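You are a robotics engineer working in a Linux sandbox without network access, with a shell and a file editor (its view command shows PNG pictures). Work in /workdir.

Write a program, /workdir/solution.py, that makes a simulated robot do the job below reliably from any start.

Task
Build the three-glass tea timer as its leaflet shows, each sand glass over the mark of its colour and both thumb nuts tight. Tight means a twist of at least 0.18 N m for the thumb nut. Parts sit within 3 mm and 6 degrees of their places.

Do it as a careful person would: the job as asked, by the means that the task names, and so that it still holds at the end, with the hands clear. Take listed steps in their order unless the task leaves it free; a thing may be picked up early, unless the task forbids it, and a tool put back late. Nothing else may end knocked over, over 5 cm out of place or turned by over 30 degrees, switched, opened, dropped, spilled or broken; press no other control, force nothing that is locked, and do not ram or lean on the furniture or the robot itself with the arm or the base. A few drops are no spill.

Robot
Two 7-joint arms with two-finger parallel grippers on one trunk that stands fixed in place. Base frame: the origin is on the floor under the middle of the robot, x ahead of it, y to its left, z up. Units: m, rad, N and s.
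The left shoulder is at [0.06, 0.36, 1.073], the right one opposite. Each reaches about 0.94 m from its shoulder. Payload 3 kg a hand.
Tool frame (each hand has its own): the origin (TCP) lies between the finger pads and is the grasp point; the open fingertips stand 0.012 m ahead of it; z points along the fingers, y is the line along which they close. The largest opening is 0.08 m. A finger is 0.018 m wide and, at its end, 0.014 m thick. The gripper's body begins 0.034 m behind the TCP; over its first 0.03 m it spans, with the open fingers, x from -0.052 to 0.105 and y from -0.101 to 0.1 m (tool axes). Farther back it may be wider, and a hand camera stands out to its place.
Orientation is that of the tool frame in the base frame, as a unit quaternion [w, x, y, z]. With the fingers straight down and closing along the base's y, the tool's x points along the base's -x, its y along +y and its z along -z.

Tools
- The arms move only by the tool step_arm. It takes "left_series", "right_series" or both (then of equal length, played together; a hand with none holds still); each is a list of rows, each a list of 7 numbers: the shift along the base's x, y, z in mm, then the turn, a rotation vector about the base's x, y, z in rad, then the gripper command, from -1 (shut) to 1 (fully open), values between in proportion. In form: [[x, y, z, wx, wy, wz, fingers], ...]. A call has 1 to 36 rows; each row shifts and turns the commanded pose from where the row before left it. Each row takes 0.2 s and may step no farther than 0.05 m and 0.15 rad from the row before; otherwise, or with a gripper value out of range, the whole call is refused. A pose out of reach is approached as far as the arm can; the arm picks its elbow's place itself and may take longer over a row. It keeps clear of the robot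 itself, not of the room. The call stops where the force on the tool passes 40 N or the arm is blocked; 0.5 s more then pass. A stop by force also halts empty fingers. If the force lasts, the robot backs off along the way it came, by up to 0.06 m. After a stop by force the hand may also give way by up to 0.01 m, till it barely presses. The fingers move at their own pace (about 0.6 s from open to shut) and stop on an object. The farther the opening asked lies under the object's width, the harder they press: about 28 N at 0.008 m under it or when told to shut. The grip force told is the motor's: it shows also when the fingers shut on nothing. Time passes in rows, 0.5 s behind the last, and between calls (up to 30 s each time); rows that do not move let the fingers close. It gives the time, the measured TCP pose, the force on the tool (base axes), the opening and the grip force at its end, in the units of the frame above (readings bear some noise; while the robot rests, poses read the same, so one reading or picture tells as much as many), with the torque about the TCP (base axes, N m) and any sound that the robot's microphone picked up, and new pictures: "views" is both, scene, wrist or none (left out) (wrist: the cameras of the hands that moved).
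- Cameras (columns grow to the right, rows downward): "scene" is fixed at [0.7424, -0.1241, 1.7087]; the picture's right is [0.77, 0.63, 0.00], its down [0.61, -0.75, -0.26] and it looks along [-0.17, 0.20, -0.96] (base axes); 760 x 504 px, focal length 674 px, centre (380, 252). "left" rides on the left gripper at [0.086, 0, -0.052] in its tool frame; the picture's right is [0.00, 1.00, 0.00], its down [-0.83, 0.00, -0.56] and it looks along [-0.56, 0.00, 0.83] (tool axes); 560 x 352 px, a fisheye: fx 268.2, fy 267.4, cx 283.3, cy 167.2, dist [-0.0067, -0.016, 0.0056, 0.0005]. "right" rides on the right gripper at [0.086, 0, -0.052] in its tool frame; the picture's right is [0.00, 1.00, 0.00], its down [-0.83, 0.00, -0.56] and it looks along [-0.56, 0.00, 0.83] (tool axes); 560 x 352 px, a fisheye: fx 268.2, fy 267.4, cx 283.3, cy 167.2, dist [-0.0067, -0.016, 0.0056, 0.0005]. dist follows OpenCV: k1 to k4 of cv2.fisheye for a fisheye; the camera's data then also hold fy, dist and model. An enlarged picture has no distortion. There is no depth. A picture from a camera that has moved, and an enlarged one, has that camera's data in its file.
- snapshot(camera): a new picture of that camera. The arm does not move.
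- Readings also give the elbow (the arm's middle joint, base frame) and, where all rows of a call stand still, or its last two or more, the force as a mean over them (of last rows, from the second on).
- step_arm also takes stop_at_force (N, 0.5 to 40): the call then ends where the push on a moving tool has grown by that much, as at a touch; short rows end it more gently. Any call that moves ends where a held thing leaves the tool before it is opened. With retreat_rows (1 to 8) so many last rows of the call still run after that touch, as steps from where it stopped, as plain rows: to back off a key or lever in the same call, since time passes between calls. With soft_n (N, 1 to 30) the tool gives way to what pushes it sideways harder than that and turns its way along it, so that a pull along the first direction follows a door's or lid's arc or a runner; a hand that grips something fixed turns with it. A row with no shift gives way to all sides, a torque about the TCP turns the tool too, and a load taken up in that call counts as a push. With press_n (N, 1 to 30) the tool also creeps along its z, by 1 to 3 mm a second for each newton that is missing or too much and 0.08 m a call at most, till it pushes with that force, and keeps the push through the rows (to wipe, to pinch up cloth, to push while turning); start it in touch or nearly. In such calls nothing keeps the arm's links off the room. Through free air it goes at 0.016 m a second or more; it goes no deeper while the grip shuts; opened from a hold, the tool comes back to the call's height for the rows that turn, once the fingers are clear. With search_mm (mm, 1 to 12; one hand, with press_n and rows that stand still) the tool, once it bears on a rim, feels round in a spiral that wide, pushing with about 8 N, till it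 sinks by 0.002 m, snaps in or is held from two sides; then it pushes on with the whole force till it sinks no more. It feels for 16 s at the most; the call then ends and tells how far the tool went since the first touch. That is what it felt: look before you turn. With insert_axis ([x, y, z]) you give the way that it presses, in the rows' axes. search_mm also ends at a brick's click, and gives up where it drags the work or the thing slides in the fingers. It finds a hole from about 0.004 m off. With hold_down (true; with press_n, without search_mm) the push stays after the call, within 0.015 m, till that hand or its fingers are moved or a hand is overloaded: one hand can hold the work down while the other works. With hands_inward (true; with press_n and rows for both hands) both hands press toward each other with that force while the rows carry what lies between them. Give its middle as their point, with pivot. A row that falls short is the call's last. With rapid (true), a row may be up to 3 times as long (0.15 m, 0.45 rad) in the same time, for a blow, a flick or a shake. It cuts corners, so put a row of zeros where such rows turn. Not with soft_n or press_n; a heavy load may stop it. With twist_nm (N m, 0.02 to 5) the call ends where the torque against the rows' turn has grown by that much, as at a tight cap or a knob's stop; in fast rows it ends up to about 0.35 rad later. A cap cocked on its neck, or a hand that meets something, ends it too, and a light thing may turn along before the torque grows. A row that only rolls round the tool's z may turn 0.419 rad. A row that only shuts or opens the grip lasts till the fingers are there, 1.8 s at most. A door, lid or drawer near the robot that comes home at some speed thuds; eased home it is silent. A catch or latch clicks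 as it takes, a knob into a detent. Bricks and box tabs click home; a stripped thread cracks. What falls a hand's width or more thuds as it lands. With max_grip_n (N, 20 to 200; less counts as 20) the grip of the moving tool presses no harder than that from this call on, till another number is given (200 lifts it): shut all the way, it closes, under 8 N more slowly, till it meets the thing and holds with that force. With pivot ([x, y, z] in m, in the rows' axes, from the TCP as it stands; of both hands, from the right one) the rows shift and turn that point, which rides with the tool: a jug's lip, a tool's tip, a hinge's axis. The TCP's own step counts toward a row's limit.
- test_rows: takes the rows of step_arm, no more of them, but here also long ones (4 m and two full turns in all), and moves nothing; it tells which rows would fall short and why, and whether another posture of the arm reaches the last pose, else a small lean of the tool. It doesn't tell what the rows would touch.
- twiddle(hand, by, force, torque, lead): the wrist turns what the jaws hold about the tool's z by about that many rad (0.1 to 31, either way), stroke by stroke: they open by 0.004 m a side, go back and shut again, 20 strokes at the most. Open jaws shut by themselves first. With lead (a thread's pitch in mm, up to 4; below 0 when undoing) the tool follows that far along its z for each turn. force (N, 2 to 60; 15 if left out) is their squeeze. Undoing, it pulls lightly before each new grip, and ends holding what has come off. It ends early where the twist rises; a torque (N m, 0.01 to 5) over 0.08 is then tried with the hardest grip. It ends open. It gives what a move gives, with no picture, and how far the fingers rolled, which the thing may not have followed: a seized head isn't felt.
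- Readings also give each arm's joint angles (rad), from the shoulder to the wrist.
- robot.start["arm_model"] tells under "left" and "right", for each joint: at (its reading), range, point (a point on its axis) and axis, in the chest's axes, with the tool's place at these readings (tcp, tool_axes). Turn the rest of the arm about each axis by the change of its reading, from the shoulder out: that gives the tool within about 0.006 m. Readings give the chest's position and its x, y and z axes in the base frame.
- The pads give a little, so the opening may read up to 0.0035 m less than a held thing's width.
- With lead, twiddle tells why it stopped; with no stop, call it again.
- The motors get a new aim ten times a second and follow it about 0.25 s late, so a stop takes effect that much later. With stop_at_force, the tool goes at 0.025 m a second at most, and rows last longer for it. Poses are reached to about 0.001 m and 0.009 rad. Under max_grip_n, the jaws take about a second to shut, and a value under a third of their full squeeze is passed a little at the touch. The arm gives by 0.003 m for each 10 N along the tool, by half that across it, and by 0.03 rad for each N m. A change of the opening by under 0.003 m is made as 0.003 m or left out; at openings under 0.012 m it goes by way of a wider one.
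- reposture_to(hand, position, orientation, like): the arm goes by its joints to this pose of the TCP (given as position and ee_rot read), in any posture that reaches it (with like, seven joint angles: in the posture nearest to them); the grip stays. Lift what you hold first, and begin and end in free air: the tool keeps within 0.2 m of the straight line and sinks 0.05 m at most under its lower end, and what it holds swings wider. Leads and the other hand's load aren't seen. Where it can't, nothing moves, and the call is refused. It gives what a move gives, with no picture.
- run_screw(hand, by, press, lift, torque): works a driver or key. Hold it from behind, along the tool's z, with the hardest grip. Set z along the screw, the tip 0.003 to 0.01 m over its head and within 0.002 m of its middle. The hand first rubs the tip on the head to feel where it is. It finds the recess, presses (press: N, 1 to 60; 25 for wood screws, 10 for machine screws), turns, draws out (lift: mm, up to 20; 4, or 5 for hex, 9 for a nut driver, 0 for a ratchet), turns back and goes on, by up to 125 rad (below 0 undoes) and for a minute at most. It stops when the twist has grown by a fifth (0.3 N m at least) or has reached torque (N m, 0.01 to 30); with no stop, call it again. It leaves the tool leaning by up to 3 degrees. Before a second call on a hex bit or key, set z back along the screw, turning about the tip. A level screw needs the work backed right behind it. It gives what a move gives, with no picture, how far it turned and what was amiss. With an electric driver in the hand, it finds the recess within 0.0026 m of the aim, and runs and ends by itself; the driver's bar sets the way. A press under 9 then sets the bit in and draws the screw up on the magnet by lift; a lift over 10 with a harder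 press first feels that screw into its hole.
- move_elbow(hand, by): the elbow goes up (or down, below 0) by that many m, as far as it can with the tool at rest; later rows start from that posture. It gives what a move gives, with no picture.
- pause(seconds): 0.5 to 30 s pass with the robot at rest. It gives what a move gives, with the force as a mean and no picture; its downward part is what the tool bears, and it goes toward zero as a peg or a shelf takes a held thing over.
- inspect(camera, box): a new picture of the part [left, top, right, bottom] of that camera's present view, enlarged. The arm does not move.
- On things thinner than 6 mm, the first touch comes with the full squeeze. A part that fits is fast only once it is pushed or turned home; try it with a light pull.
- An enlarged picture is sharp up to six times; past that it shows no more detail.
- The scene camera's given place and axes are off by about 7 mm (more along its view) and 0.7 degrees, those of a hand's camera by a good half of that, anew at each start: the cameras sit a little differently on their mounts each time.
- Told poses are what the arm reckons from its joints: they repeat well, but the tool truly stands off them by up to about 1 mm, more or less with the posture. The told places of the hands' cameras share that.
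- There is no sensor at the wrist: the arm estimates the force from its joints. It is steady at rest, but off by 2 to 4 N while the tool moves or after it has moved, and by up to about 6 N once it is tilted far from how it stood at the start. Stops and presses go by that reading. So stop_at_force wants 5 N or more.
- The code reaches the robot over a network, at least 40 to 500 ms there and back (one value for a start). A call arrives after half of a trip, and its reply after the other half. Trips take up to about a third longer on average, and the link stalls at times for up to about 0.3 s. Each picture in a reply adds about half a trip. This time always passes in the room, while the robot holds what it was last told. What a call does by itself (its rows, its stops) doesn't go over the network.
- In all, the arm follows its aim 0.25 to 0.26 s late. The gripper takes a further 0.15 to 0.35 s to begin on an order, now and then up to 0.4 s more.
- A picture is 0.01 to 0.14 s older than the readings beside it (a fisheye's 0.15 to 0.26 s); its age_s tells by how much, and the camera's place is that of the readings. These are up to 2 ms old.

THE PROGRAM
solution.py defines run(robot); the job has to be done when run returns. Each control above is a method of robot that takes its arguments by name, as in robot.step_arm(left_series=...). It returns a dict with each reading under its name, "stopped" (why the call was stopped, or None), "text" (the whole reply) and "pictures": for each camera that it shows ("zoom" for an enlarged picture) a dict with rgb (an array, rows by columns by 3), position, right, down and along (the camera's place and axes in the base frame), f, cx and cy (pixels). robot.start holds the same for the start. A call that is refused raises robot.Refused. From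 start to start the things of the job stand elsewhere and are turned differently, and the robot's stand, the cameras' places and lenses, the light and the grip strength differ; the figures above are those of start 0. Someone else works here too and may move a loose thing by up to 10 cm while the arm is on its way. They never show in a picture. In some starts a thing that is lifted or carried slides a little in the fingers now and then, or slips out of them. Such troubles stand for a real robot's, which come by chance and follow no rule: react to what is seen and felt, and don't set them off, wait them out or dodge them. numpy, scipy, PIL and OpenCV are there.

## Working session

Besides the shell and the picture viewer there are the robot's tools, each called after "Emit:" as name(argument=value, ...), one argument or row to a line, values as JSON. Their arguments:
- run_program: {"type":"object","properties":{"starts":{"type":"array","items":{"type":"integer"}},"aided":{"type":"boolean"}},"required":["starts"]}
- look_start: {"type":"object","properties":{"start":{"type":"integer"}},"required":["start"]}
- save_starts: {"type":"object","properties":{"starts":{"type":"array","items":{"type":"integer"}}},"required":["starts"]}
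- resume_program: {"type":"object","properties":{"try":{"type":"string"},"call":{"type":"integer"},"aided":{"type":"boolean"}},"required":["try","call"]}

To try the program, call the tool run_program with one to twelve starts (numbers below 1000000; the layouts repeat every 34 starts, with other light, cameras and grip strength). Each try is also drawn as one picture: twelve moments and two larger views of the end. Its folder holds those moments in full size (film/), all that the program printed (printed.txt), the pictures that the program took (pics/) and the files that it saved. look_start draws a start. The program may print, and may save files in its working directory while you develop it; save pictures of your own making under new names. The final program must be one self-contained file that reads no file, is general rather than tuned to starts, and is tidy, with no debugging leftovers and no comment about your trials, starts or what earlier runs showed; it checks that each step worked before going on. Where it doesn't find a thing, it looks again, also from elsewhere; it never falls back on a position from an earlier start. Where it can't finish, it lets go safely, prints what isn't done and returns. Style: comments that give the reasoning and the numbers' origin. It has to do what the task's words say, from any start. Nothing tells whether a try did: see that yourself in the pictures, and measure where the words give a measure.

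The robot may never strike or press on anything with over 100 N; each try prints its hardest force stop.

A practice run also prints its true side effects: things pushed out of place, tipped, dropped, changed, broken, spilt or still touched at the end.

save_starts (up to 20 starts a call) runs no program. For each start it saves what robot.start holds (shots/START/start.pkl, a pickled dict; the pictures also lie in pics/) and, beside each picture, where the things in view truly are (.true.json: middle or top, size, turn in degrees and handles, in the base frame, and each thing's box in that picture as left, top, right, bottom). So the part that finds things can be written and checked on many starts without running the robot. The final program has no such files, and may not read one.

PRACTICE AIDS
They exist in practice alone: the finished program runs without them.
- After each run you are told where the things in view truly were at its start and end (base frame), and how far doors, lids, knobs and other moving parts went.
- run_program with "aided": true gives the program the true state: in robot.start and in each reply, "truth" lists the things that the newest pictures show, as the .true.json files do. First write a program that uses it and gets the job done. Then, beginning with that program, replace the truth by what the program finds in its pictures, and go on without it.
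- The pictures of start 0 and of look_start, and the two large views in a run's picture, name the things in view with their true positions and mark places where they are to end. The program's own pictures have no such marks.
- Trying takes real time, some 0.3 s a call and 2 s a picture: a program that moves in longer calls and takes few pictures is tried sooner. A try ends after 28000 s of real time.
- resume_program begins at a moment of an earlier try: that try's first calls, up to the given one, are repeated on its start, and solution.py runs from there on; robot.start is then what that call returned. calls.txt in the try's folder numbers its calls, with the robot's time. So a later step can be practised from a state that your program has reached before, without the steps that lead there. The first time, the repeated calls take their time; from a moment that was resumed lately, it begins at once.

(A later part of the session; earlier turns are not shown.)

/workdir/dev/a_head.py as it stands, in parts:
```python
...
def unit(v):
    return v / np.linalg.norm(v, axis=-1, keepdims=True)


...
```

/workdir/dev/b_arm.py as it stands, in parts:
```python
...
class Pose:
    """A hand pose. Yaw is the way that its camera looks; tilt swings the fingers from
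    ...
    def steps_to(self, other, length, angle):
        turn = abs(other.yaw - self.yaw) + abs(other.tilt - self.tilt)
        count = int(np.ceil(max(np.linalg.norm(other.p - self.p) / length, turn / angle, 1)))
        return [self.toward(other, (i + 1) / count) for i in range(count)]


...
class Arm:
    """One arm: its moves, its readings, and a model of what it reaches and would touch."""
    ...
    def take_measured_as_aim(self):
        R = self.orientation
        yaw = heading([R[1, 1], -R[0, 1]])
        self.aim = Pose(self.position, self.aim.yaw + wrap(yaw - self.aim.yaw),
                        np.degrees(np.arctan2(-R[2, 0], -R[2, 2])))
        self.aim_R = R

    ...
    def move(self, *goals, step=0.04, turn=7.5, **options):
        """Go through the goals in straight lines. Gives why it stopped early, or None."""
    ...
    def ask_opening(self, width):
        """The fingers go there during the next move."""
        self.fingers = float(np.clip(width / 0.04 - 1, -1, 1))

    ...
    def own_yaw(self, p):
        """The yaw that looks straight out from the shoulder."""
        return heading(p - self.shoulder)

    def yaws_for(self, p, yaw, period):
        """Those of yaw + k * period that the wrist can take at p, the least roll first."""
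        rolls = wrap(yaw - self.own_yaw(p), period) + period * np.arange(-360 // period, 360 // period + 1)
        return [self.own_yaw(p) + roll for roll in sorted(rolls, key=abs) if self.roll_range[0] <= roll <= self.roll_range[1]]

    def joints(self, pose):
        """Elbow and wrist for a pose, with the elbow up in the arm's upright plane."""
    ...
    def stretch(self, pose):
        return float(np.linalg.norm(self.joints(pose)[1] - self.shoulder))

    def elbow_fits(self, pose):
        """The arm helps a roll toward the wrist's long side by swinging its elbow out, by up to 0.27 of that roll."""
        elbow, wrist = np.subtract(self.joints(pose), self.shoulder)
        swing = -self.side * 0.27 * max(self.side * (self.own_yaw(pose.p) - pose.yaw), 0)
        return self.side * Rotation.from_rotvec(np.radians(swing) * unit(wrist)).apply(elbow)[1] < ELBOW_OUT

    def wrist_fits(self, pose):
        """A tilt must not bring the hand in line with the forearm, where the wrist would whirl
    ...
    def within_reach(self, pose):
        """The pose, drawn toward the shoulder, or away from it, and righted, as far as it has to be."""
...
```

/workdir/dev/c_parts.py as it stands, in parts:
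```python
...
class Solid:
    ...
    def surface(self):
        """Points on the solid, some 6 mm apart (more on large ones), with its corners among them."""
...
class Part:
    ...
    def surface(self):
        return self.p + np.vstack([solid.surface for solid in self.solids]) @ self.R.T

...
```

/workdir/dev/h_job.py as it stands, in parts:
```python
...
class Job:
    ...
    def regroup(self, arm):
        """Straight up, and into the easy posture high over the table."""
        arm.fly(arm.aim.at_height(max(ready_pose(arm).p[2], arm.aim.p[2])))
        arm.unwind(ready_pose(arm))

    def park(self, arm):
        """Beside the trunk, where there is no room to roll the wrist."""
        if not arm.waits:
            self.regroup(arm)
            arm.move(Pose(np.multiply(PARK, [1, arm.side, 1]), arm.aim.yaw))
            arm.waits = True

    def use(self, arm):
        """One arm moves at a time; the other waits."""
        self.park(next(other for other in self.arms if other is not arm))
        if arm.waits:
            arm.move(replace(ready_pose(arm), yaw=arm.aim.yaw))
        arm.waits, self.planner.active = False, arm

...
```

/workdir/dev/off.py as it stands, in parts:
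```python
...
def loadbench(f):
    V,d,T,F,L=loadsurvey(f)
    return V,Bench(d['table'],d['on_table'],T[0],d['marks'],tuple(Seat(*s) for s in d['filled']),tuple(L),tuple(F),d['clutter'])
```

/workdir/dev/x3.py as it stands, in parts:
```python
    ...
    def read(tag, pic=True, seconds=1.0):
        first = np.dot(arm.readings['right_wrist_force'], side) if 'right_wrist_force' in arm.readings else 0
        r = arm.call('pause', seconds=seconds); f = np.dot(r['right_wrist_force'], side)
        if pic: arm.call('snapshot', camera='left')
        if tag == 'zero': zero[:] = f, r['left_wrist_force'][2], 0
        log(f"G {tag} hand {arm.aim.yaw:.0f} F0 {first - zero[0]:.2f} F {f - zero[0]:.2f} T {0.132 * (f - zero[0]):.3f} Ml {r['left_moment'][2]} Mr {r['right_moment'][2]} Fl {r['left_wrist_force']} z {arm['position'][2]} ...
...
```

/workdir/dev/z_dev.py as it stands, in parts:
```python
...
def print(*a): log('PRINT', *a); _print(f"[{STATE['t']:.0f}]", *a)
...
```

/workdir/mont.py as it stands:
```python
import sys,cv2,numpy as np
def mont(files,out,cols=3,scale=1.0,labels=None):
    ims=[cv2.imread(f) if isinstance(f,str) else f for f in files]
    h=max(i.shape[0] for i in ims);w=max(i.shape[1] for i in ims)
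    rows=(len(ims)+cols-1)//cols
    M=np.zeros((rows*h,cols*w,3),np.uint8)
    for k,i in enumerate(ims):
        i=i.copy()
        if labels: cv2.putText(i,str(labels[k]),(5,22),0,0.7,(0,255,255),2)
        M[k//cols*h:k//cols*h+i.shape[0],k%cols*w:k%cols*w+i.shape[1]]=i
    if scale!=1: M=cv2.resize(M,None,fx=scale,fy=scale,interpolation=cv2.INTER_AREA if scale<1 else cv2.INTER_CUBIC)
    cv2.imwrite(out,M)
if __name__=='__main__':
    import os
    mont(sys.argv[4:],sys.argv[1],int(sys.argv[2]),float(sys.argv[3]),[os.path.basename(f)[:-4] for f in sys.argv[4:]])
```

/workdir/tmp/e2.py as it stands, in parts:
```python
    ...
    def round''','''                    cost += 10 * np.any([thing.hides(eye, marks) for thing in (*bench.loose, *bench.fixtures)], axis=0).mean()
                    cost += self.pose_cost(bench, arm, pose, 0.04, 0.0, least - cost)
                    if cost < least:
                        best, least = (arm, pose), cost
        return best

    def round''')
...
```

```bash
cd /workdir; sed -n 232,246p runs/023_start3/log.txt | cut -c1-250; echo; sed -n 274,290p runs/023_start3/log.txt | cut -c1-250; echo; sed -n 322,332p runs/023_start3/log.txt | cut -c1-250; echo; sed -n 216,230p runs/023_start23/log.txt | cut -c1-250; echo; sed -n 300,312p runs/023_start1/log.txt | cut -c1-250; head -c 1500 runs/023_start3/calls.txt; ls runs/023_start3 | grep -v fit | tr '\n' ' '
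```

```text
[857 #556] press 15 z 0.8643 F [-2.2, 1.1, 18.1]
[858 #557]    stop left [0.4944, 0.1732, 0.8641] [2.7, -1.6, 0.8] stopped in row 2 (left hand): the force on the tool passed its limit a
[864 #560]    reposture left [0.5607, 0.2203, 1.1502] [0.319, -0.131, -0.044, 2.016, -0.007, 1.255, 0.276] [0.099, 0.3511, 1.3969]
[869 #562] PRINT Looking again: the fingers did not stay on the nut (stopped in row 2 (left hand): the force on the tool passed its limit at 40 N (the readings are from after the stop); the commanded pose is now the measured one).
[869 #562] > take_stock 
[873 #564]    stop right [0.3584, 0.2005, 1.148] [0.2, 1.3, -1.2] stopped in row 8 (left hand): the force on the tool passed its limit a
[873 #564]    refused the robot refused to reposture_to (it found no way there; nothing moved)
[874 #565]    text right hand out of reach, approached as far as the arm can: row 5 (row 5: the arm would meet the other arm; short by 0.014 m and 0.087 rad)
[876 #566]    text right hand out of reach, approached as far as the arm can: row 2 (row 2: the arm would meet the other arm; short by 0.007 m and 0.105 rad)
[878 #569]    text right hand out of reach, approached as far as the arm can: row 2 (row 2: the arm would meet the other arm; short by 0.013 m and 0.105 rad)
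[880 #572]    text right hand out of reach, approached as far as the arm can: row 2 (row 2: the arm would meet the other arm; short by 0.012 m and 0.105 rad)
[885 #576]    reposture right [0.5598, -0.2202, 1.1502] [0.314, -0.131, -0.04, 2.014, -0.002, 1.26, 0.276] [0.1, -0.351, 1.397]
[901 #587] find leaflet z 0.730 lean 0 0.45 [0.6479 0.235  0.7301] -1 
[901 #587] find leaflet z 0.730 lean 0 0.49 [1.1589 0.2952 0.7301] -1 
[901 #587] take_stock ([17.5, 14.8], []) cpu 6

[1047 #674] find leaflet z 0.730 lean 0 0.45 [0.6477 0.2353 0.7301] -2 
[1047 #674] find leaflet z 0.730 lean 0 0.32 [1.0954 0.2983 0.7301] 0 
[1047 #674] take_stock ([17.5, 14.8], []) cpu 16
[1047 #674] > tighten [Seat(kind='nut', x=-0.064, colour=''), Seat(kind='nut', x=0.064, colour='')]
[1069 #676]    reposture left [0.5603, 0.2198, 1.1497] [0.288, -0.131, -0.012, 2.016, -0.005, 1.255, 0.281] [0.0989, 0.3491, 1.397]
[1080 #679]    text right hand out of reach, approached as far as the arm can: row 31 (row 31: the arm would meet the other arm; short by 0.012 m and 0.07 rad)
[1081 #680]    text right hand out of reach, approached as far as the arm can: row 1 (row 1: the arm would meet the other arm; short by 0.035 m and 0.0 rad)
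[1083 #681]    reposture right [0.5598, -0.2199, 1.1503] [0.298, -0.131, -0.023, 2.016, -0.002, 1.257, 0.278] [0.099, -0.35, 1.397]
[1090 #682]    text right hand out of reach, approached as far as the arm can: row 31 (row 31: the arm would meet the other arm; short by 0.012 m and 0.07 rad)
[1090 #682] PRINT Looking again: the right hand did not get where it should (out of reach).
[1090 #682] > take_stock 
[1093 #684]    text right hand out of reach, approached as far as the arm can: row 1 (row 1: the arm would meet the other arm; short by 0.035 m and 0.0 rad)
[1095 #685]    reposture right [0.5598, -0.2202, 1.15] [0.272, -0.134, 0.002, 2.019, 0.0, 1.25, 0.272] [0.0981, -0.349, 1.3971]
[1109 #696]    reposture right [0.5594, -0.22, 1.15] [0.262, -0.133, 0.012, 2.018, 0.0, 1.253, 0.276] [0.0981, -0.3491, 1.3971]
[1123 #707] find leaflet z 0.730 lean 0 0.37 [0.6455 0.2346 0.7301] -1 
[1123 #707] find leaflet z 0.730 lean 0 0.29 [1.0918 0.2978 0.7301] 1 
[1123 #707] take_stock ([17.5, 14.8], []) cpu 6

[1269 #795]    fit73 see_timer base 0.85 d [ 2.  -0.2 -0.4] r [ 0.   0.  -0.3] err [ 1.2 -0.4 -1.4] 0.3
[1269 #795]    fit74 see_seated nut 0.92 d [-1.  -0.1 -1.6] r [-0.1  0.  -0. ] err [ 0.2  0.1 -0. ]
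[1269 #795] check_nut 0.0000 rel 0.0 nz 0.8560 byaw -18.0 
[1274 #798]    reposture left [0.5603, 0.2199, 1.1494] [0.311, -0.127, -0.037, 2.012, -0.005, 1.26, 0.281] [0.1, 0.35, 1.3969]
[1278 #800] tighten dict_values([np.float64(0.24900140505671237)]) cpu 9
[1278 #800] > tighten [Seat(kind='nut', x=-0.064, colour='')]
[1282 #801]    text right hand out of reach, approached as far as the arm can: row 1 (row 1: the arm would meet the other arm; short by 0.028 m and 0.0 rad)
[1285 #802]    reposture right [0.5606, -0.2202, 1.1499] [0.314, -0.129, -0.04, 2.014, -0.002, 1.258, 0.276] [0.0999, -0.35, 1.3969]
[1294 #807]    fit75 see_timer base 0.80 d [-1.4  1.1  1.7] r [0.  0.  0.1] err [-0.2  0.6  0.3] 0.5
[1298 #809] lower 0.0500 missing 0.0000 at [0.4081, 0.1809, 0.8445] F [1.5, -2.9, 0.4] 
[1302 #813] settle miss [-1.   0.1  0. ] [0.2 0.1 0.1] 

[804 #496] check_nut 0.0000 rel 31.0 nz 0.8560 byaw -171.0 
[811 #499]    reposture right [0.5601, -0.2207, 1.1499] [0.323, -0.133, -0.049, 2.018, -0.005, 1.253, 0.278] [0.099, -0.351, 1.397]
[816 #501] tighten dict_values([np.float64(0.25883426881206456)]) cpu 7
[816 #501] > tighten [Seat(kind='nut', x=0.064, colour='')]
[820 #503]    reposture left [0.5603, 0.2207, 1.1497] [0.089, -0.131, 0.173, 2.012, 0.026, 1.262, 0.251] [0.0979, 0.3421, 1.3969]
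[833 #506]    text right hand out of reach, approached as far as the arm can: row 31 (row 31: the arm would meet the other arm; short by 0.016 m and 0.087 rad)
[834 #507]    text right hand out of reach, approached as far as the arm can: row 1 (row 1: the arm would meet the other arm; short by 0.033 m and 0.0 rad)
[836 #508]    reposture right [0.5598, -0.2201, 1.1498] [0.318, -0.131, -0.044, 2.016, -0.003, 1.257, 0.279] [0.0989, -0.3509, 1.397]
[843 #509]    text right hand out of reach, approached as far as the arm can: row 31 (row 31: the arm would meet the other arm; short by 0.016 m and 0.087 rad)
[843 #509] PRINT Looking again: the right hand did not get where it should (out of reach).
[843 #509] > take_stock 
[846 #511]    text right hand out of reach, approached as far as the arm can: row 1 (row 1: the arm would meet the other arm; short by 0.04 m and 0.0 rad)
[848 #512]    reposture right [0.5606, -0.2201, 1.1499] [0.325, -0.127, -0.049, 2.011, -0.005, 1.262, 0.279] [0.1, -0.351, 1.3971]
[861 #523]    reposture right [0.5604, -0.2198, 1.1499] [0.346, -0.133, -0.068, 2.018, -0.012, 1.251, 0.286] [0.099, -0.352, 1.3971]
[877 #534] find leaflet z 0.730 lean 0 0.40 [0.6485 0.198  0.7296] 4 

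[1188 #695] find base z 0.729 lean 0 0.64 [0.5885 0.0981 0.7294] 32 cpu 10
[1188 #695] find leaflet z 0.729 lean 0 0.49 [0.6103 0.2805 0.7294] -7 
[1188 #695] find leaflet z 0.729 lean 0 0.08 [0.8612 0.3495 0.7294] 66 
[1188 #695] take_stock ([19.7, 22.6], []) cpu 16
[1188 #695] > tighten [Seat(kind='nut', x=-0.064, colour=''), Seat(kind='nut', x=0.064, colour='')]
[1210 #697]    reposture right [0.56, -0.2201, 1.1498] [0.227, -0.134, 0.044, 2.021, 0.005, 1.25, 0.272] [0.097, -0.348, 1.3969]
[1225 #701] lower 0.0500 missing 0.0000 at [0.6708, 0.1042, 0.8527] F [1.0, 3.4, -1.1] 
[1236 #703]    text right hand out of reach, approached as far as the arm can: row 33 (row 33: the arm would meet the other arm; short by 0.013 m and 0.0 rad)
[1242 #705]    reposture right [0.5598, -0.2208, 1.1505] [0.211, -0.134, 0.058, 2.018, 0.005, 1.255, 0.265] [0.0982, -0.347, 1.3972]
[1250 #706]    text right hand out of reach, approached as far as the arm can: row 33 (row 33: the arm would meet the other arm; short by 0.017 m and 0.0 rad)
[1257 #709]    reposture right [0.5599, -0.2201, 1.1502] [0.199, -0.131, 0.07, 2.014, 0.01, 1.26, 0.262] [0.0981, -0.3461, 1.397]
[1261 #711] PRINT Looking again: the right hand did not get where it should (out of reach).
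[1261 #711] > take_stock 
1 1.4 s step_arm
2 2.5 s reposture_to
3 4.7 s step_arm
4 6.5 s step_arm
5 7.7 s pause
6 7.8 s snapshot
7 9.9 s step_arm
8 11.0 s pause
9 11.2 s snapshot
10 13.1 s step_arm
11 14.2 s pause
12 14.4 s snapshot
13 15.7 s step_arm
14 17.3 s reposture_to
15 19.6 s step_arm
16 21.8 s step_arm
17 24.4 s step_arm
18 25.5 s pause
19 25.6 s snapshot
20 27.8 s step_arm
21 28.9 s pause
22 29.0 s snapshot
23 31.1 s step_arm
24 32.2 s pause
25 32.4 s snapshot
26 37.3 s step_arm
27 38.4 s pause
28 38.5 s inspect
29 41.4 s step_arm
30 42.5 s pause
31 42.7 s inspect
32 45.6 s step_arm
33 46.7 s pause
34 46.8 s inspect
35 49.7 s step_arm
36 50.8 s pause
37 51.0 s inspect
38 53.9 s step_arm
39 55.0 s pause
40 55.2 s inspect
41 58.0 s step_arm
42 62.7 s reposture_to
43 64.9 s step_arm
44 67.2 s step_arm
45 68.9 s step_arm
46 70.0 s pause
47 70.2 s inspect
48 73.1 s step_arm
49 74.2 s pause
50 74.4 s inspect
51 77.2 s step_arm
52 78.4 s pause
53 78.5 s inspect
54 81.4 s step_arm
55 82.8 s pause
56 82.9 s inspect
57 85.8 s step_arm
58 86.9 s pause
59 87.0 s inspect
60 105.5 s step_arm
61 106.6 s pause
62 106.8 s inspect
63 107.7 s step_arm
64 110.5 s step_arm
65 111.4 s step_arm
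66 112.2 s step_arm
67 113.4 s step_arm
68 115.5 s step_arm
69 122.1 s step_arm
70 123.2 s pause
71 123.4 s inspect
72 124.7 s step_arm
73 126.0 s step_arm
74 126.8 s step_arm
75 127.7 s step_arm
76 129.3 s step_arm
77 134.5 s step_arm
78 135.3 s step_arm
79 136.4 s step_arm
80 137.7 s step_arm
81 139.5 s step_arm
82 140.6 calls.txt film film.png log.txt map1.png map2.png map3.png map4.png map5.png map6.png map7.png pics printed.txt solution.py survey1.pkl survey1_0.jpg survey1_1.jpg survey1_2.jpg survey1_3.jpg survey1_4.jpg survey1_5.jpg survey2.pkl survey2_0.jpg survey2_1.jpg survey2_2.jpg survey2_3.jpg survey2_4.jpg survey2_5.jpg survey3.pkl survey3_0.jpg survey3_1.jpg survey3_2.jpg survey3_3.jpg survey3_4.jpg survey3_5.jpg survey4.pkl survey4_0.jpg survey4_1.jpg survey4_2.jpg survey4_3.jpg survey4_4.jpg survey4_5.jpg survey5.pkl survey5_0.jpg survey5_1.jpg survey5_2.jpg survey5_3.jpg survey5_4.jpg survey5_5.jpg survey6.pkl survey6_0.jpg survey6_1.jpg survey6_2.jpg survey6_3.jpg survey6_4.jpg survey6_5.jpg survey7.pkl survey7_0.jpg survey7_1.jpg survey7_2.jpg survey7_3.jpg survey7_4.jpg survey7_5.jpg 
```

```bash
cd /workdir; ls runs/023_start4/film; python3 - <<'E'
from PIL import Image
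import glob
for f in sorted(glob.glob('runs/023_start4/film/*')): print(f, Image.open(f).size)
E
```

```text
00_0s.png
01_46s.png
02_87s.png
03_161s.png
04_257s.png
05_399s.png
06_559s.png
07_767s.png
08_966s.png
09_1194s.png
10_1407s.png
11_1701s.png
runs/023_start4/film/00_0s.png (640, 400)
runs/023_start4/film/01_46s.png (640, 400)
runs/023_start4/film/02_87s.png (640, 400)
runs/023_start4/film/03_161s.png (640, 400)
runs/023_start4/film/04_257s.png (640, 400)
runs/023_start4/film/05_399s.png (640, 400)
runs/023_start4/film/06_559s.png (640, 400)
runs/023_start4/film/07_767s.png (640, 400)
runs/023_start4/film/08_966s.png (640, 400)
runs/023_start4/film/09_1194s.png (640, 400)
runs/023_start4/film/10_1407s.png (640, 400)
runs/023_start4/film/11_1701s.png (640, 400)
```

View /workdir/runs/023_start4/film.png

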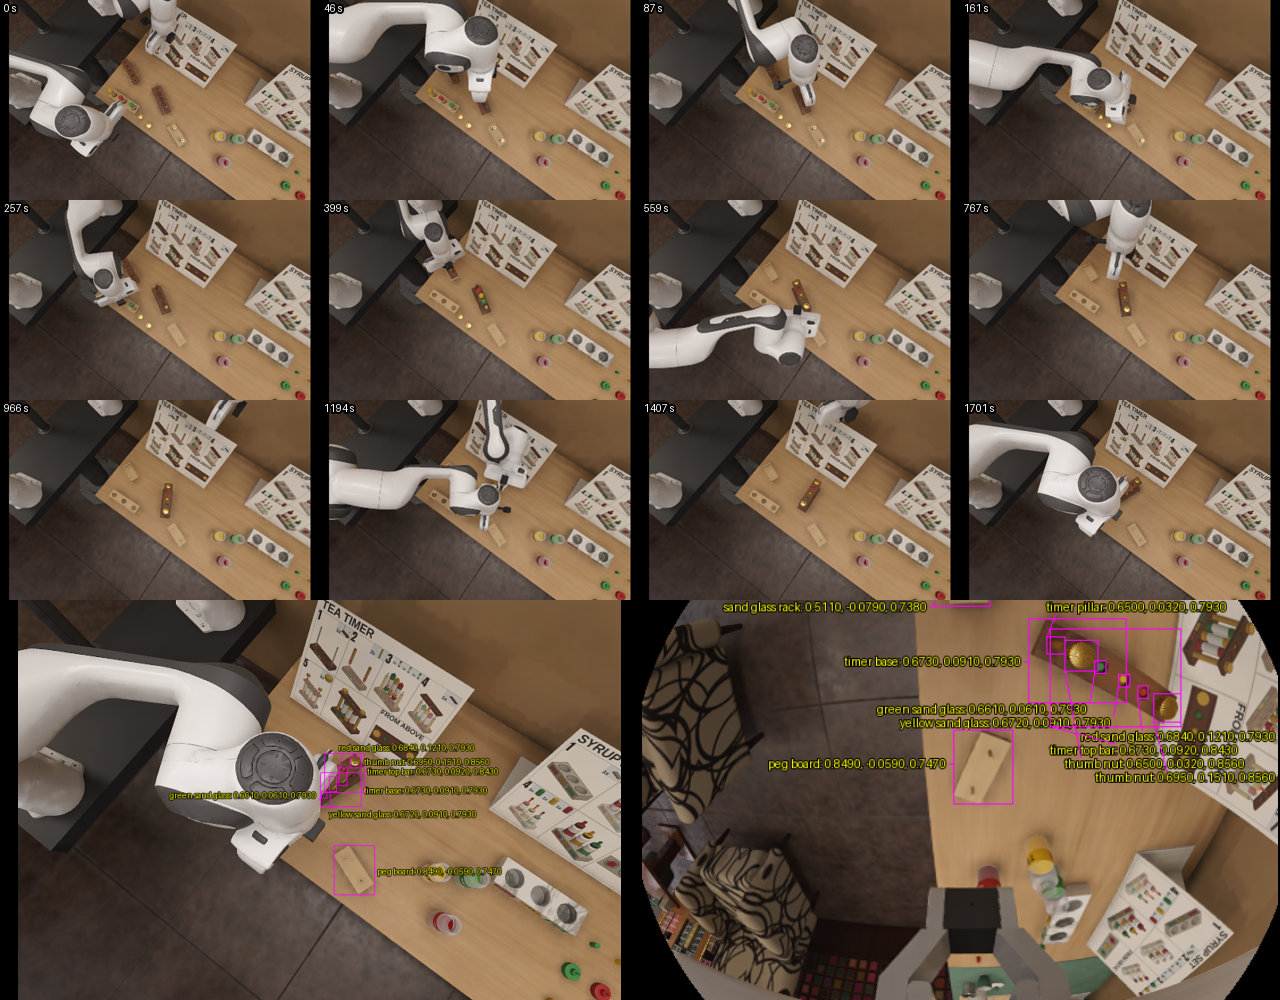

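```bash
cd /workdir; cat > dev/x4.py <<'E'

import pickle
def run(robot):
    job = Job(robot); out = []
    rng = np.random.default_rng(1)
    for arm in job.arms:
        job.use(arm); arm.ask_opening(0.0); n = 0
        while n < 22:
            tilt = rng.choice([45, 45, -45, -60, 30]); s = arm.side
            p = np.array([rng.uniform(0.42, 0.75), s * rng.uniform(-0.12, 0.16), 0.93])
            yaw = -s * rng.uniform(30, 150) + 180 * (tilt < 0)
            if n == 0: p, yaw, tilt = np.array([0.6765, 0.1294 * s, 0.93]), -77 * s, 45
            yaws = arm.yaws_for(p, yaw, 360)
            if not yaws: continue
            pose = Pose(p, yaws[0], tilt)
            if not (0.3 < arm.stretch(pose) < 0.7 and arm.wrist_fits(pose) and arm.elbow_fits(pose)): continue
            n += 1
            job.regroup(arm)
            way = [arm.within_reach(q) for q in arm.aim.steps_to(pose, 0.03, 7.5)]
            stop = arm.move(*way, pose, step=0.03)
            out.append(dict(arm=arm.name, p=pose.p, yaw=pose.yaw, tilt=tilt, stop=stop, q=arm['joint angles'], elbow=arm['elbow'], pos=arm['position']))
            if stop: print(arm.name, pose, stop[:90])
            arm.take_measured_as_aim()
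        job.park(arm)
    pickle.dump(dict(out=out, model=robot.start['arm_model'], chest=robot.start['chest position']), open('data.pkl', 'wb'))
E
cd dev; cat a_head.py b_arm.py c_parts.py d_bench.py e_see.py f_find.py g_plan.py h_job.py x4.py > ../solution.py; cd ..; python3 -m py_compile solution.py
```

```text
(no output)
```

Emit:
run_program(
  starts=[12],
  aided=true,
)

```text
start 12: the program ran to its end; ended at 427 s after 142 calls; force stops 0; side effects: none; picture: runs/024_start12/film.png
truly, at the start (base frame, m): timer base middle [0.788, -0.013, 0.793], turned 99.0 degrees; green sand glass middle [0.627, 0.223, 0.787], turned -82.0 degrees; yellow sand glass middle [0.609, 0.354, 0.787], turned -82.0 degrees; red sand glass middle [0.618, 0.288, 0.787], turned -82.0 degrees; timer pillar middle [0.677, -0.027, 0.787], turned -109.0 degrees; timer pillar middle [0.654, -0.093, 0.787], turned -109.0 degrees; timer top bar middle [0.735, 0.267, 0.751], turned -98.0 degrees; thumb nut middle [0.686, 0.042, 0.738], turned 120.0 degrees; thumb nut middle [0.632, -0.226, 0.738], turned 46.0 degrees; sand glass rack middle [0.618, 0.288, 0.738], turned -82.0 degrees; small hibiscus syrup bottle middle [0.662, -0.3, 0.79], turned -90.0 degrees; ribbed rest middle [0.735, 0.267, 0.738], turned -98.0 degrees; small tea syrup bottle middle [0.752, -0.22, 0.79], turned -90.0 degrees; peg board middle [0.665, -0.06, 0.747], turned -109.0 degrees; small mint syrup bottle middle [0.792, -0.3, 0.79], turned -90.0 degrees
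truly, at the end (base frame, m): timer base middle [0.788, -0.013, 0.793], turned 99.0 degrees; green sand glass middle [0.627, 0.223, 0.787], turned -82.0 degrees; yellow sand glass middle [0.609, 0.354, 0.787], turned -82.0 degrees; red sand glass middle [0.618, 0.288, 0.787], turned -82.0 degrees; timer pillar middle [0.677, -0.027, 0.787], turned -109.0 degrees; timer pillar middle [0.654, -0.093, 0.787], turned -109.0 degrees; timer top bar middle [0.735, 0.267, 0.751], turned -98.0 degrees; thumb nut middle [0.686, 0.042, 0.738], turned 120.0 degrees; thumb nut middle [0.632, -0.226, 0.738], turned 46.0 degrees
```

```bash
cd /workdir; cat > tmp/h2.py <<'E'
exec(open('/workdir/dev/off.py').read())
D=pickle.load(open('/workdir/runs/024_start12/data.pkl','rb'))
st=pickle.load(open('/workdir/shots/12/start.pkl','rb'))
class R: start=st
rd=dict(st); arms={n:Arm(R,n,rd) for n in ('left','right')}
def fk(name,q):
    m=D['model'][name]; P=np.array(m['point'],float); A=np.array(m['axis'],float); t=np.array(m['tcp'],float)
    for i in range(7):
        Rr=Rotation.from_rotvec(A[i]*(q[i]-m['at'][i])).as_matrix()
        P[i+1:]=P[i]+(P[i+1:]-P[i])@Rr.T; A[i+1:]=A[i+1:]@Rr.T; t=P[i]+Rr@(t-P[i])
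    return P+D['chest'],A,t+D['chest']
if __name__=='__main__':
  print({k:np.round(v,3).tolist() for k,v in D['model']['left'].items() if k in('point','axis','at')})
  print({k:np.round(v,3).tolist() for k,v in D['model']['right'].items() if k in('axis','at')})
  for o in D['out']:
    a=arms[o['arm']]; pose=Pose(o['p'],o['yaw'],o['tilt']); P,A,t=fk(o['arm'],o['q']); e,w=a.joints(pose)
    print(o['arm'][0],o['p'][:2].round(2),f"yaw {o['yaw']-a.own_yaw(pose.p):.0f} t {o['tilt']}",'elbow',np.round(o['elbow'],2),'err',np.round(1000*(o['elbow']-e)),'wrist err',np.round(1000*(P[5]-w)),'q5 %.2f'%o['q'][4],o['stop'] or '')
E
python3 tmp/h2.py
```

```text
{'at': [0.029, -0.058, 0.038, 2.332, 0.003, 0.867, 0.064], 'point': [[0.06, 0.36, 0.0], [0.06, 0.36, 0.0], [0.042, 0.36, 0.316], [0.124, 0.355, 0.32], [0.469, 0.332, 0.135], [0.469, 0.332, 0.135], [0.557, 0.327, 0.028]], 'axis': [[0.0, 0.0, -1.0], [0.029, 1.0, 0.0], [0.058, -0.002, -0.998], [0.066, 0.998, 0.002], [-0.761, 0.049, 0.647], [0.065, 0.998, 0.0], [-0.0, 0.0, 1.0]]}
{'at': [0.291, -0.059, 0.082, 2.27, 0.006, 0.928, 0.368], 'axis': [[0.0, 0.0, 1.0], [-0.287, 0.958, 0.0], [-0.056, -0.017, 0.998], [-0.364, 0.932, -0.005], [0.748, 0.289, -0.598], [-0.36, 0.933, -0.0], [0.002, 0.0, -1.0]]}
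l [0.68 0.13] yaw -56 t 45 elbow [0.26 0.32 1.33] err [ 4. 10. -2.] wrist err [ 11. -10.  14.] q5 1.13 
l [ 0.52 -0.  ] yaw 89 t -45 elbow [0.25 0.28 1.33] err [ 4.  8. -0.] wrist err [-0. -9.  7.] q5 0.80 
l [ 0.6  -0.11] yaw -79 t 45 elbow [0.31 0.26 1.26] err [21. 33. -7.] wrist err [ 1. -5.  2.] q5 0.65 
l [ 0.6  -0.03] yaw 91 t -45 elbow [0.29 0.27 1.29] err [ 5. 10. -1.] wrist err [ 1. -7.  5.] q5 0.78 
l [ 0.49 -0.05] yaw -76 t 45 elbow [0.22 0.26 1.34] err [ 3.  3. -0.] wrist err [  1. -13.   9.] q5 0.98 
l [0.63 0.1 ] yaw -79 t 45 elbow [0.26 0.31 1.32] err [-1. -5. -1.] wrist err [  5. -11.  10.] q5 0.96 
l [0.44 0.06] yaw -94 t 30 elbow [0.16 0.3  1.38] err [-2. -6. -0.] wrist err [ -0. -11.   5.] q5 0.67 
l [0.51 0.12] yaw -62 t 45 elbow [0.16 0.31 1.38] err [ -3. -13.  -0.] wrist err [ 11. -14.  14.] q5 1.27 
l [ 0.68 -0.07] yaw -5 t 30 elbow [0.28 0.24 1.28] err [15. 22. -1.] wrist err [ 7. 10. -0.] q5 -0.13 
l [0.7  0.13] yaw -67 t 45 elbow [0.29 0.34 1.3 ] err [ 6. 28. -3.] wrist err [  2. -10.   7.] q5 0.91 
l [ 0.51 -0.12] yaw -61 t 30 elbow [0.23 0.25 1.33] err [20. 22. -2.] wrist err [-2. -5.  2.] q5 0.60 
l [0.63 0.11] yaw 58 t -60 elbow [0.35 0.31 1.21] err [ 0.  2. -1.] wrist err [ 1. -9.  6.] q5 0.66 
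l [0.58 0.13] yaw -57 t 30 elbow [0.2  0.31 1.37] err [ 1. -1. -1.] wrist err [  5. -17.   9.] q5 0.87 
l [ 0.61 -0.11] yaw -70 t 45 elbow [0.3  0.26 1.26] err [22. 34. -5.] wrist err [ 1. -3.  4.] q5 0.74 
l [0.69 0.13] yaw 91 t -45 elbow [0.31 0.32 1.28] err [ 1. -4. -1.] wrist err [  4. -10.   8.] q5 0.83 
l [ 0.54 -0.03] yaw -74 t 30 elbow [0.23 0.28 1.34] err [12. 18. -1.] wrist err [-2. -7.  4.] q5 0.61 
l [ 0.56 -0.09] yaw -64 t 45 elbow [0.26 0.26 1.31] err [15. 20. -2.] wrist err [  1. -11.   9.] q5 0.97 
l [0.71 0.06] yaw -102 t 45 elbow [0.35 0.3  1.21] err [ 5. 14. -4.] wrist err [ 2. -5.  5.] q5 0.58 
l [ 0.6  -0.07] yaw -111 t 45 elbow [0.33 0.24 1.22] err [ 8. 14. -1.] wrist err [-2. -5.  1.] q5 0.52 
l [0.67 0.08] yaw -20 t 30 elbow [0.26 0.3  1.33] err [12. 27. -2.] wrist err [-2. -4.  1.] q5 0.37 
l [ 0.54 -0.  ] yaw -73 t 45 elbow [0.23 0.27 1.34] err [ 2. -4. -2.] wrist err [  7. -13.  11.] q5 1.03 
l [0.61 0.12] yaw 87 t -45 elbow [0.27 0.31 1.32] err [ 1. -2. -1.] wrist err [ 5. -9.  6.] q5 0.81 
r [ 0.68 -0.13] yaw 56 t 45 elbow [ 0.26 -0.33  1.33] err [  5. -20.  -1.] wrist err [ 7. 11. 13.] q5 1.10 
r [ 0.52 -0.04] yaw 112 t 45 elbow [ 0.26 -0.27  1.32] err [-0.  6. -2.] wrist err [ 0. 12.  4.] q5 0.64 
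r [ 0.68 -0.09] yaw 78 t 30 elbow [ 0.29 -0.32  1.3 ] err [  8. -24.  -2.] wrist err [1. 5. 3.] q5 0.52 
r [0.59 0.08] yaw 106 t 30 elbow [ 0.31 -0.25  1.25] err [ 19. -32.  -3.] wrist err [-1. -2. -1.] q5 0.27 
r [0.55 0.04] yaw -87 t -60 elbow [ 0.3  -0.28  1.28] err [ 10. -20.  -3.] wrist err [2. 9. 7.] q5 0.89 
r [0.66 0.07] yaw 42 t 30 elbow [ 0.3  -0.28  1.28] err [ 30. -47.  -8.] wrist err [ 1. -5. -3.] q5 0.28 
r [ 0.63 -0.07] yaw 66 t 30 elbow [ 0.25 -0.31  1.34] err [  7. -18.  -1.] wrist err [-1.  9.  5.] q5 0.66 
r [0.52 0.01] yaw 104 t 30 elbow [ 0.24 -0.27  1.33] err [  7. -12.  -2.] wrist err [-2.  6.  1.] q5 0.47 
r [ 0.75 -0.09] yaw 52 t 30 elbow [ 0.31 -0.33  1.28] err [ 13. -38.  -4.] wrist err [ 0.  0. -0.] q5 0.41 
r [0.63 0.01] yaw 43 t 45 elbow [ 0.27 -0.31  1.31] err [ 31. -51.  -9.] wrist err [ 5. 13. 15.] q5 1.07 
r [ 0.43 -0.02] yaw -76 t -60 elbow [ 0.24 -0.29  1.33] err [  5. -13.  -0.] wrist err [-1.  9.  6.] q5 0.80 
r [ 0.69 -0.06] yaw 48 t 45 elbow [ 0.28 -0.33  1.31] err [ 18. -45.  -6.] wrist err [ 6.  8. 12.] q5 1.01 
r [0.61 0.01] yaw 91 t 45 elbow [ 0.3  -0.28  1.28] err [  9. -18.  -3.] wrist err [1. 7. 4.] q5 0.70 
r [ 0.7  -0.09] yaw -101 t -45 elbow [ 0.31 -0.31  1.27] err [  3. -10.  -2.] wrist err [3. 8. 8.] q5 0.85 
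r [ 0.74 -0.03] yaw -83 t -45 elbow [ 0.36 -0.29  1.16] err [ 2. -8. -2.] wrist err [0. 5. 5.] q5 0.62 
r [ 0.64 -0.04] yaw 20 t 30 elbow [ 0.25 -0.3   1.33] err [ 19. -35.  -3.] wrist err [-0. -1. -1.] q5 0.30 
r [0.73 0.08] yaw 58 t 45 elbow [ 0.35 -0.29  1.21] err [ 28. -57. -15.] wrist err [ 2. -3. -1.] q5 0.44 
r [ 0.57 -0.15] yaw -58 t -60 elbow [ 0.31 -0.33  1.28] err [ 1. -3. -1.] wrist err [2. 8. 4.] q5 0.63 
r [ 0.68 -0.07] yaw -74 t -45 elbow [ 0.34 -0.3   1.23] err [ 3. -9. -3.] wrist err [2. 6. 4.] q5 0.61 
r [0.65 0.08] yaw 40 t 45 elbow [ 0.31 -0.31  1.28] err [ 52. -77. -20.] wrist err [ 1. -0.  0.] q5 0.65 
r [ 0.74 -0.09] yaw 49 t 45 elbow [ 0.31 -0.34  1.28] err [ 16. -52.  -8.] wrist err [3. 7. 7.] q5 0.86 
r [0.56 0.1 ] yaw -81 t -45 elbow [ 0.31 -0.24  1.25] err [ 16. -23.  -4.] wrist err [1. 5. 3.] q5 0.58 
```

```bash
cd /workdir; python3 mont.py tmp/m.png 2 1 runs/023_start4/film/02_87s.png runs/023_start4/film/04_257s.png runs/023_start4/film/09_1194s.png runs/024_start12/film/04*.png runs/024_start12/film/05*.png runs/024_start12/film/06*.png; cat > tmp/h3.py <<'E'
__name__='x'; exec(open('/workdir/tmp/h2.py').read())
V,b=loadbench('/workdir/runs/023_start4/survey2.pkl')
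o=D['out'][0]; P,A,t=fk('left',o['q']); P=P+[0.004,0.005,-0.014]
L=[f for f in b.fixtures if f.kind=='leaflet'][0]; S=L.surface(); print(L.p,L.yaw)
print('wrist',P[5],'n',A[5],'elbow',P[3])
for k in (-0.08,-0.04,0,0.04,0.08):
  for back in (0,0.1,0.2):
    c=P[5]+k*A[5]+back*unit(P[3]-P[5]); d=np.linalg.norm(S-c,axis=1); print(k,back,c,d.min().round(3),S[d.argmin()])
print([t for t in pickle.load(open('/workdir/runs/023_start4/survey2.pkl','rb'))['truth'] if 'leaf' in t['name']])
E
python3 tmp/h3.py; sed -n 190,200p runs/023_start4/log.txt | cut -c1-220
```

```text
[0.617  0.245  0.7299] -1.3317501602083228
wrist [0.5769 0.2354 1.0889] n [-0.5422  0.5415 -0.6425] elbow [0.2672 0.3277 1.312 ]
-0.08 0 [0.6203 0.1921 1.1403] 0.242 [0.6272 0.3825 0.9905]
-0.08 0.1 [0.5414 0.2156 1.1971] 0.267 [0.5432 0.3844 0.9905]
-0.08 0.2 [0.4626 0.2391 1.2539] 0.302 [0.4592 0.3864 0.9905]
-0.04 0 [0.5986 0.2137 1.1146] 0.21 [0.6062 0.383  0.9905]
-0.04 0.1 [0.5198 0.2373 1.1714] 0.234 [0.5222 0.3849 0.9905]
-0.04 0.2 [0.4409 0.2608 1.2282] 0.268 [0.4103 0.3899 0.9949]
0 0 [0.5769 0.2354 1.0889] 0.178 [0.5782 0.3836 0.9905]
0 0.1 [0.4981 0.2589 1.1457] 0.2 [0.4942 0.3856 0.9905]
0 0.2 [0.4192 0.2824 1.2025] 0.234 [0.4103 0.3899 0.9949]
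0.04 0 [0.5552 0.2571 1.0632] 0.146 [0.5572 0.3841 0.9905]
0.04 0.1 [0.4764 0.2806 1.12  ] 0.167 [0.4802 0.3859 0.9905]
0.04 0.2 [0.3975 0.3041 1.1768] 0.202 [0.4103 0.3899 0.9949]
0.08 0 [0.5336 0.2787 1.0375] 0.116 [0.5361 0.3799 0.9817]
0.08 0.1 [0.4547 0.3022 1.0943] 0.134 [0.4592 0.3864 0.9905]
0.08 0.2 [0.3758 0.3258 1.1511] 0.172 [0.4103 0.3899 0.9949]
[{'name': 'leaflet', 'centre': [0.621, 0.341, 0.863], 'size': [0.42, 0.193, 0.265], 'yaw': -1.0, 'tilt': 0, 'foot_top_z': [0.73, 0.995]}]
[754 #414]    reposture right [0.5598, -0.2201, 1.1501] [0.326, -0.131, -0.051, 2.014, -0.009, 1.258, 0.276] [0.0998, -0.3511, 1.397]
[771 #425] find base z 0.730 lean 0 0.58 [0.6919 0.0474 0.7299] -47 cpu 11
[771 #425] find leaflet z 0.730 lean 0 0.43 [0.617  0.245  0.7299] -1 
[771 #425] find leaflet z 0.730 lean 0 0.15 [0.8306 0.2508 0.7299] -1 
[771 #425] take_stock ([14.8, 15.5], []) cpu 17
[771 #425] > tighten [Seat(kind='nut', x=-0.064, colour=''), Seat(kind='nut', x=0.064, colour='')]
[794 #426]    stop left [0.6809, 0.1343, 0.9159] [0.7, 1.2, -1.9] stopped in row 21 (left hand): the arm was blocked (forearm on somethi
[794 #426] PRINT Looking again: the left hand did not get where it should (stopped in row 21 (left hand): the arm was blocked (forearm on something outside); the commanded pose is now the measured one).
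[794 #426] > take_stock 
[801 #429]    reposture left [0.5603, 0.2203, 1.1497] [0.124, -0.131, 0.14, 2.014, 0.023, 1.258, 0.253] [0.098, 0.344, 1.3969]
[818 #440]    reposture left [0.5602, 0.2199, 1.15] [0.202, -0.129, 0.066, 2.014, 0.009, 1.258, 0.267] [0.0991, 0.3459, 1.397]
```

View /workdir/tmp/m.png

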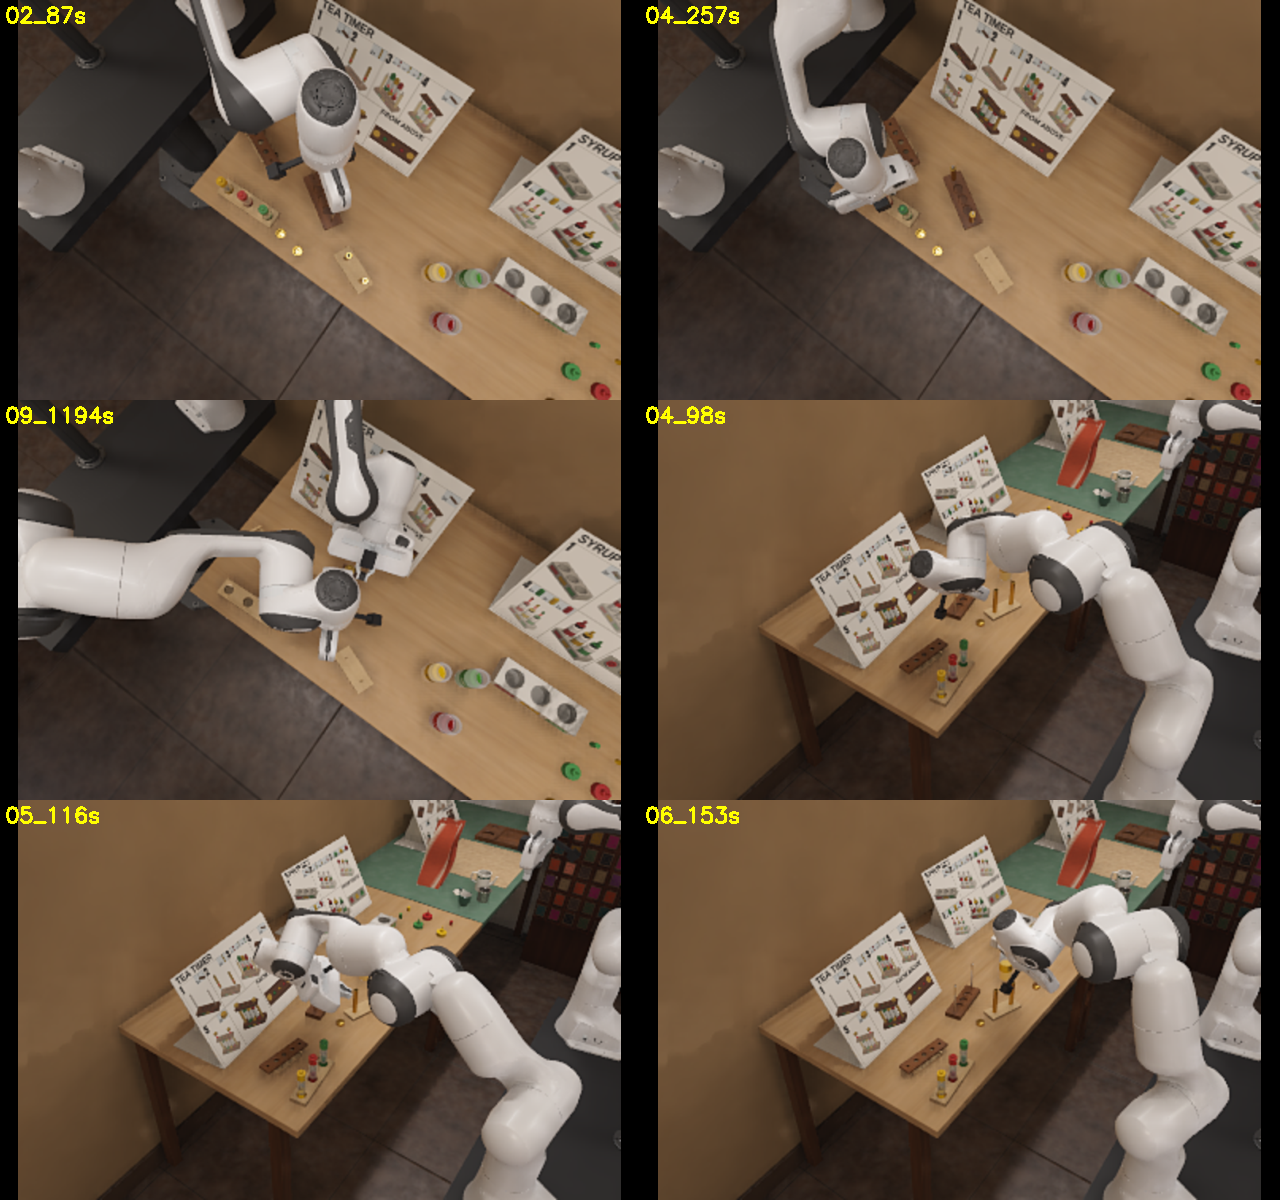

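```bash
cd /workdir; cat > solution.py <<'E'
import numpy as np, pickle
from PIL import Image
def run(robot):
    s = robot.start
    print(s['text'][:1500])
    r = robot.snapshot(camera='scene'); Image.fromarray(r['pictures']['scene']['rgb']).save('sc.png')
    r = robot.snapshot(camera='left'); Image.fromarray(r['pictures']['left']['rgb']).save('le.png')
    r = robot.snapshot(camera='right'); Image.fromarray(r['pictures']['right']['rgb']).save('ri.png')
E
sed -n 420,428p runs/023_start4/calls.txt
```

```text
420 765.9 s step_arm
421 767.2 s pause
422 767.5 s snapshot
423 769.6 s step_arm
424 770.9 s pause
425 771.2 s snapshot
426 794.3 s step_arm
427 796.0 s pause
428 798.2 s step_arm
```

Emit:
resume_program(
  try="023_start4",
  call=426,
  aided=true,
)

```text
start 4: the program ran to its end; ended at 796 s after 3 calls; force stops 0; side effects: none; picture: runs/025_start4/film.png
truly, at the start (base frame, m): timer base middle [0.673, 0.046, 0.793], turned 148.0 degrees; green sand glass middle [0.577, -0.077, 0.787], turned 2.0 degrees; yellow sand glass middle [0.445, -0.082, 0.787], turned 2.0 degrees; red sand glass middle [0.511, -0.079, 0.787], turned 2.0 degrees; timer pillar middle [0.816, -0.046, 0.787], turned -22.0 degrees; timer pillar middle [0.881, -0.072, 0.787], turned -22.0 degrees; timer top bar middle [0.434, 0.078, 0.751], turned -25.0 degrees; thumb nut middle [0.635, -0.095, 0.738], turned -98.0 degrees; thumb nut middle [0.7, -0.107, 0.738], turned -44.0 degrees; leaflet middle [0.621, 0.341, 0.863], turned -1.0 degrees; ribbed rest middle [0.434, 0.078, 0.738], turned -25.0 degrees; sand glass rack middle [0.511, -0.079, 0.738], turned 2.0 degrees; peg board middle [0.849, -0.059, 0.747], turned -22.0 degrees
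truly, at the end (base frame, m): timer base middle [0.692, 0.047, 0.793], turned 134.0 degrees; green sand glass middle [0.715, 0.024, 0.793], turned 0.0 degrees; yellow sand glass middle [0.692, 0.047, 0.793], turned -2.0 degrees; red sand glass middle [0.67, 0.07, 0.793], turned -16.0 degrees; timer pillar middle [0.737, 0.002, 0.793], turned -6.0 degrees; timer pillar middle [0.648, 0.094, 0.793], turned -113.0 degrees; timer top bar middle [0.692, 0.048, 0.843], turned -46.0 degrees; thumb nut middle [0.737, 0.001, 0.861], turned 71.0 degrees; thumb nut middle [0.648, 0.093, 0.856], turned 26.0 degrees; leaflet middle [0.621, 0.341, 0.863], turned -1.0 degrees; ribbed rest middle [0.434, 0.078, 0.738], turned -25.0 degrees; peg board middle [0.849, -0.059, 0.747], turned -22.0 degrees; sand glass rack middle [0.511, -0.079, 0.738], turned 2.0 degrees; small tea syrup bottle middle [1.02, 0.052, 0.79], turned 0.0 degrees; small mint syrup bottle middle [1.1, 0.092, 0.79], turned 0.0 degrees
t: 794.3
left_position: [0.6808, 0.1343, 0.9159]
left_ee_rot: [0.292, 0.534, 0.768, -0.202]
left_wrist_force: [0.7, 1.2, -1.9]
left_moment: [-0.26, -0.01, 0.08]
left_width: 0.0
left_grip_force: 14.7
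left_joint angles: [-0.569, 0.66, 0.922, 2.066, 0.431, 0.274, -1.475]
left_elbow: [0.2918, 0.4299, 1.2919]
right_position: [0.3304, -0.379, 1.2007]
right_ee_rot: [0.0, 0.002, 1.0, -0.001]
right_wrist_force: [1.3, -0.4, -1.7]
right_moment: [-0.03, 0.23, 0.24]
right_width: 0.0
right_grip_force: 15.5
right_joint angles: [0.183, -0.937, -0.159, 2.501, -0.129, 1.571, 0.093]
right_elbow: [-0.141, -0.4101, 1.326]
left joints allow a turn about the tool's z of: [3.142, -4.014]
the left forearm leant on something, up to 33 N
chest position: [0.0, 0.0003, 1.0732]
chest axes: [[1.0, 0.0, 0.0], [0.0, 1.0, -0.0003], [0.0, 0.0003, 1.0]]
hardest press of base, trunk or arm so far: 33 N
stops so far: 1
stopped in row 21 (left hand): the arm was blocked (forearm on something outside); the commanded pose is now the measured one
```

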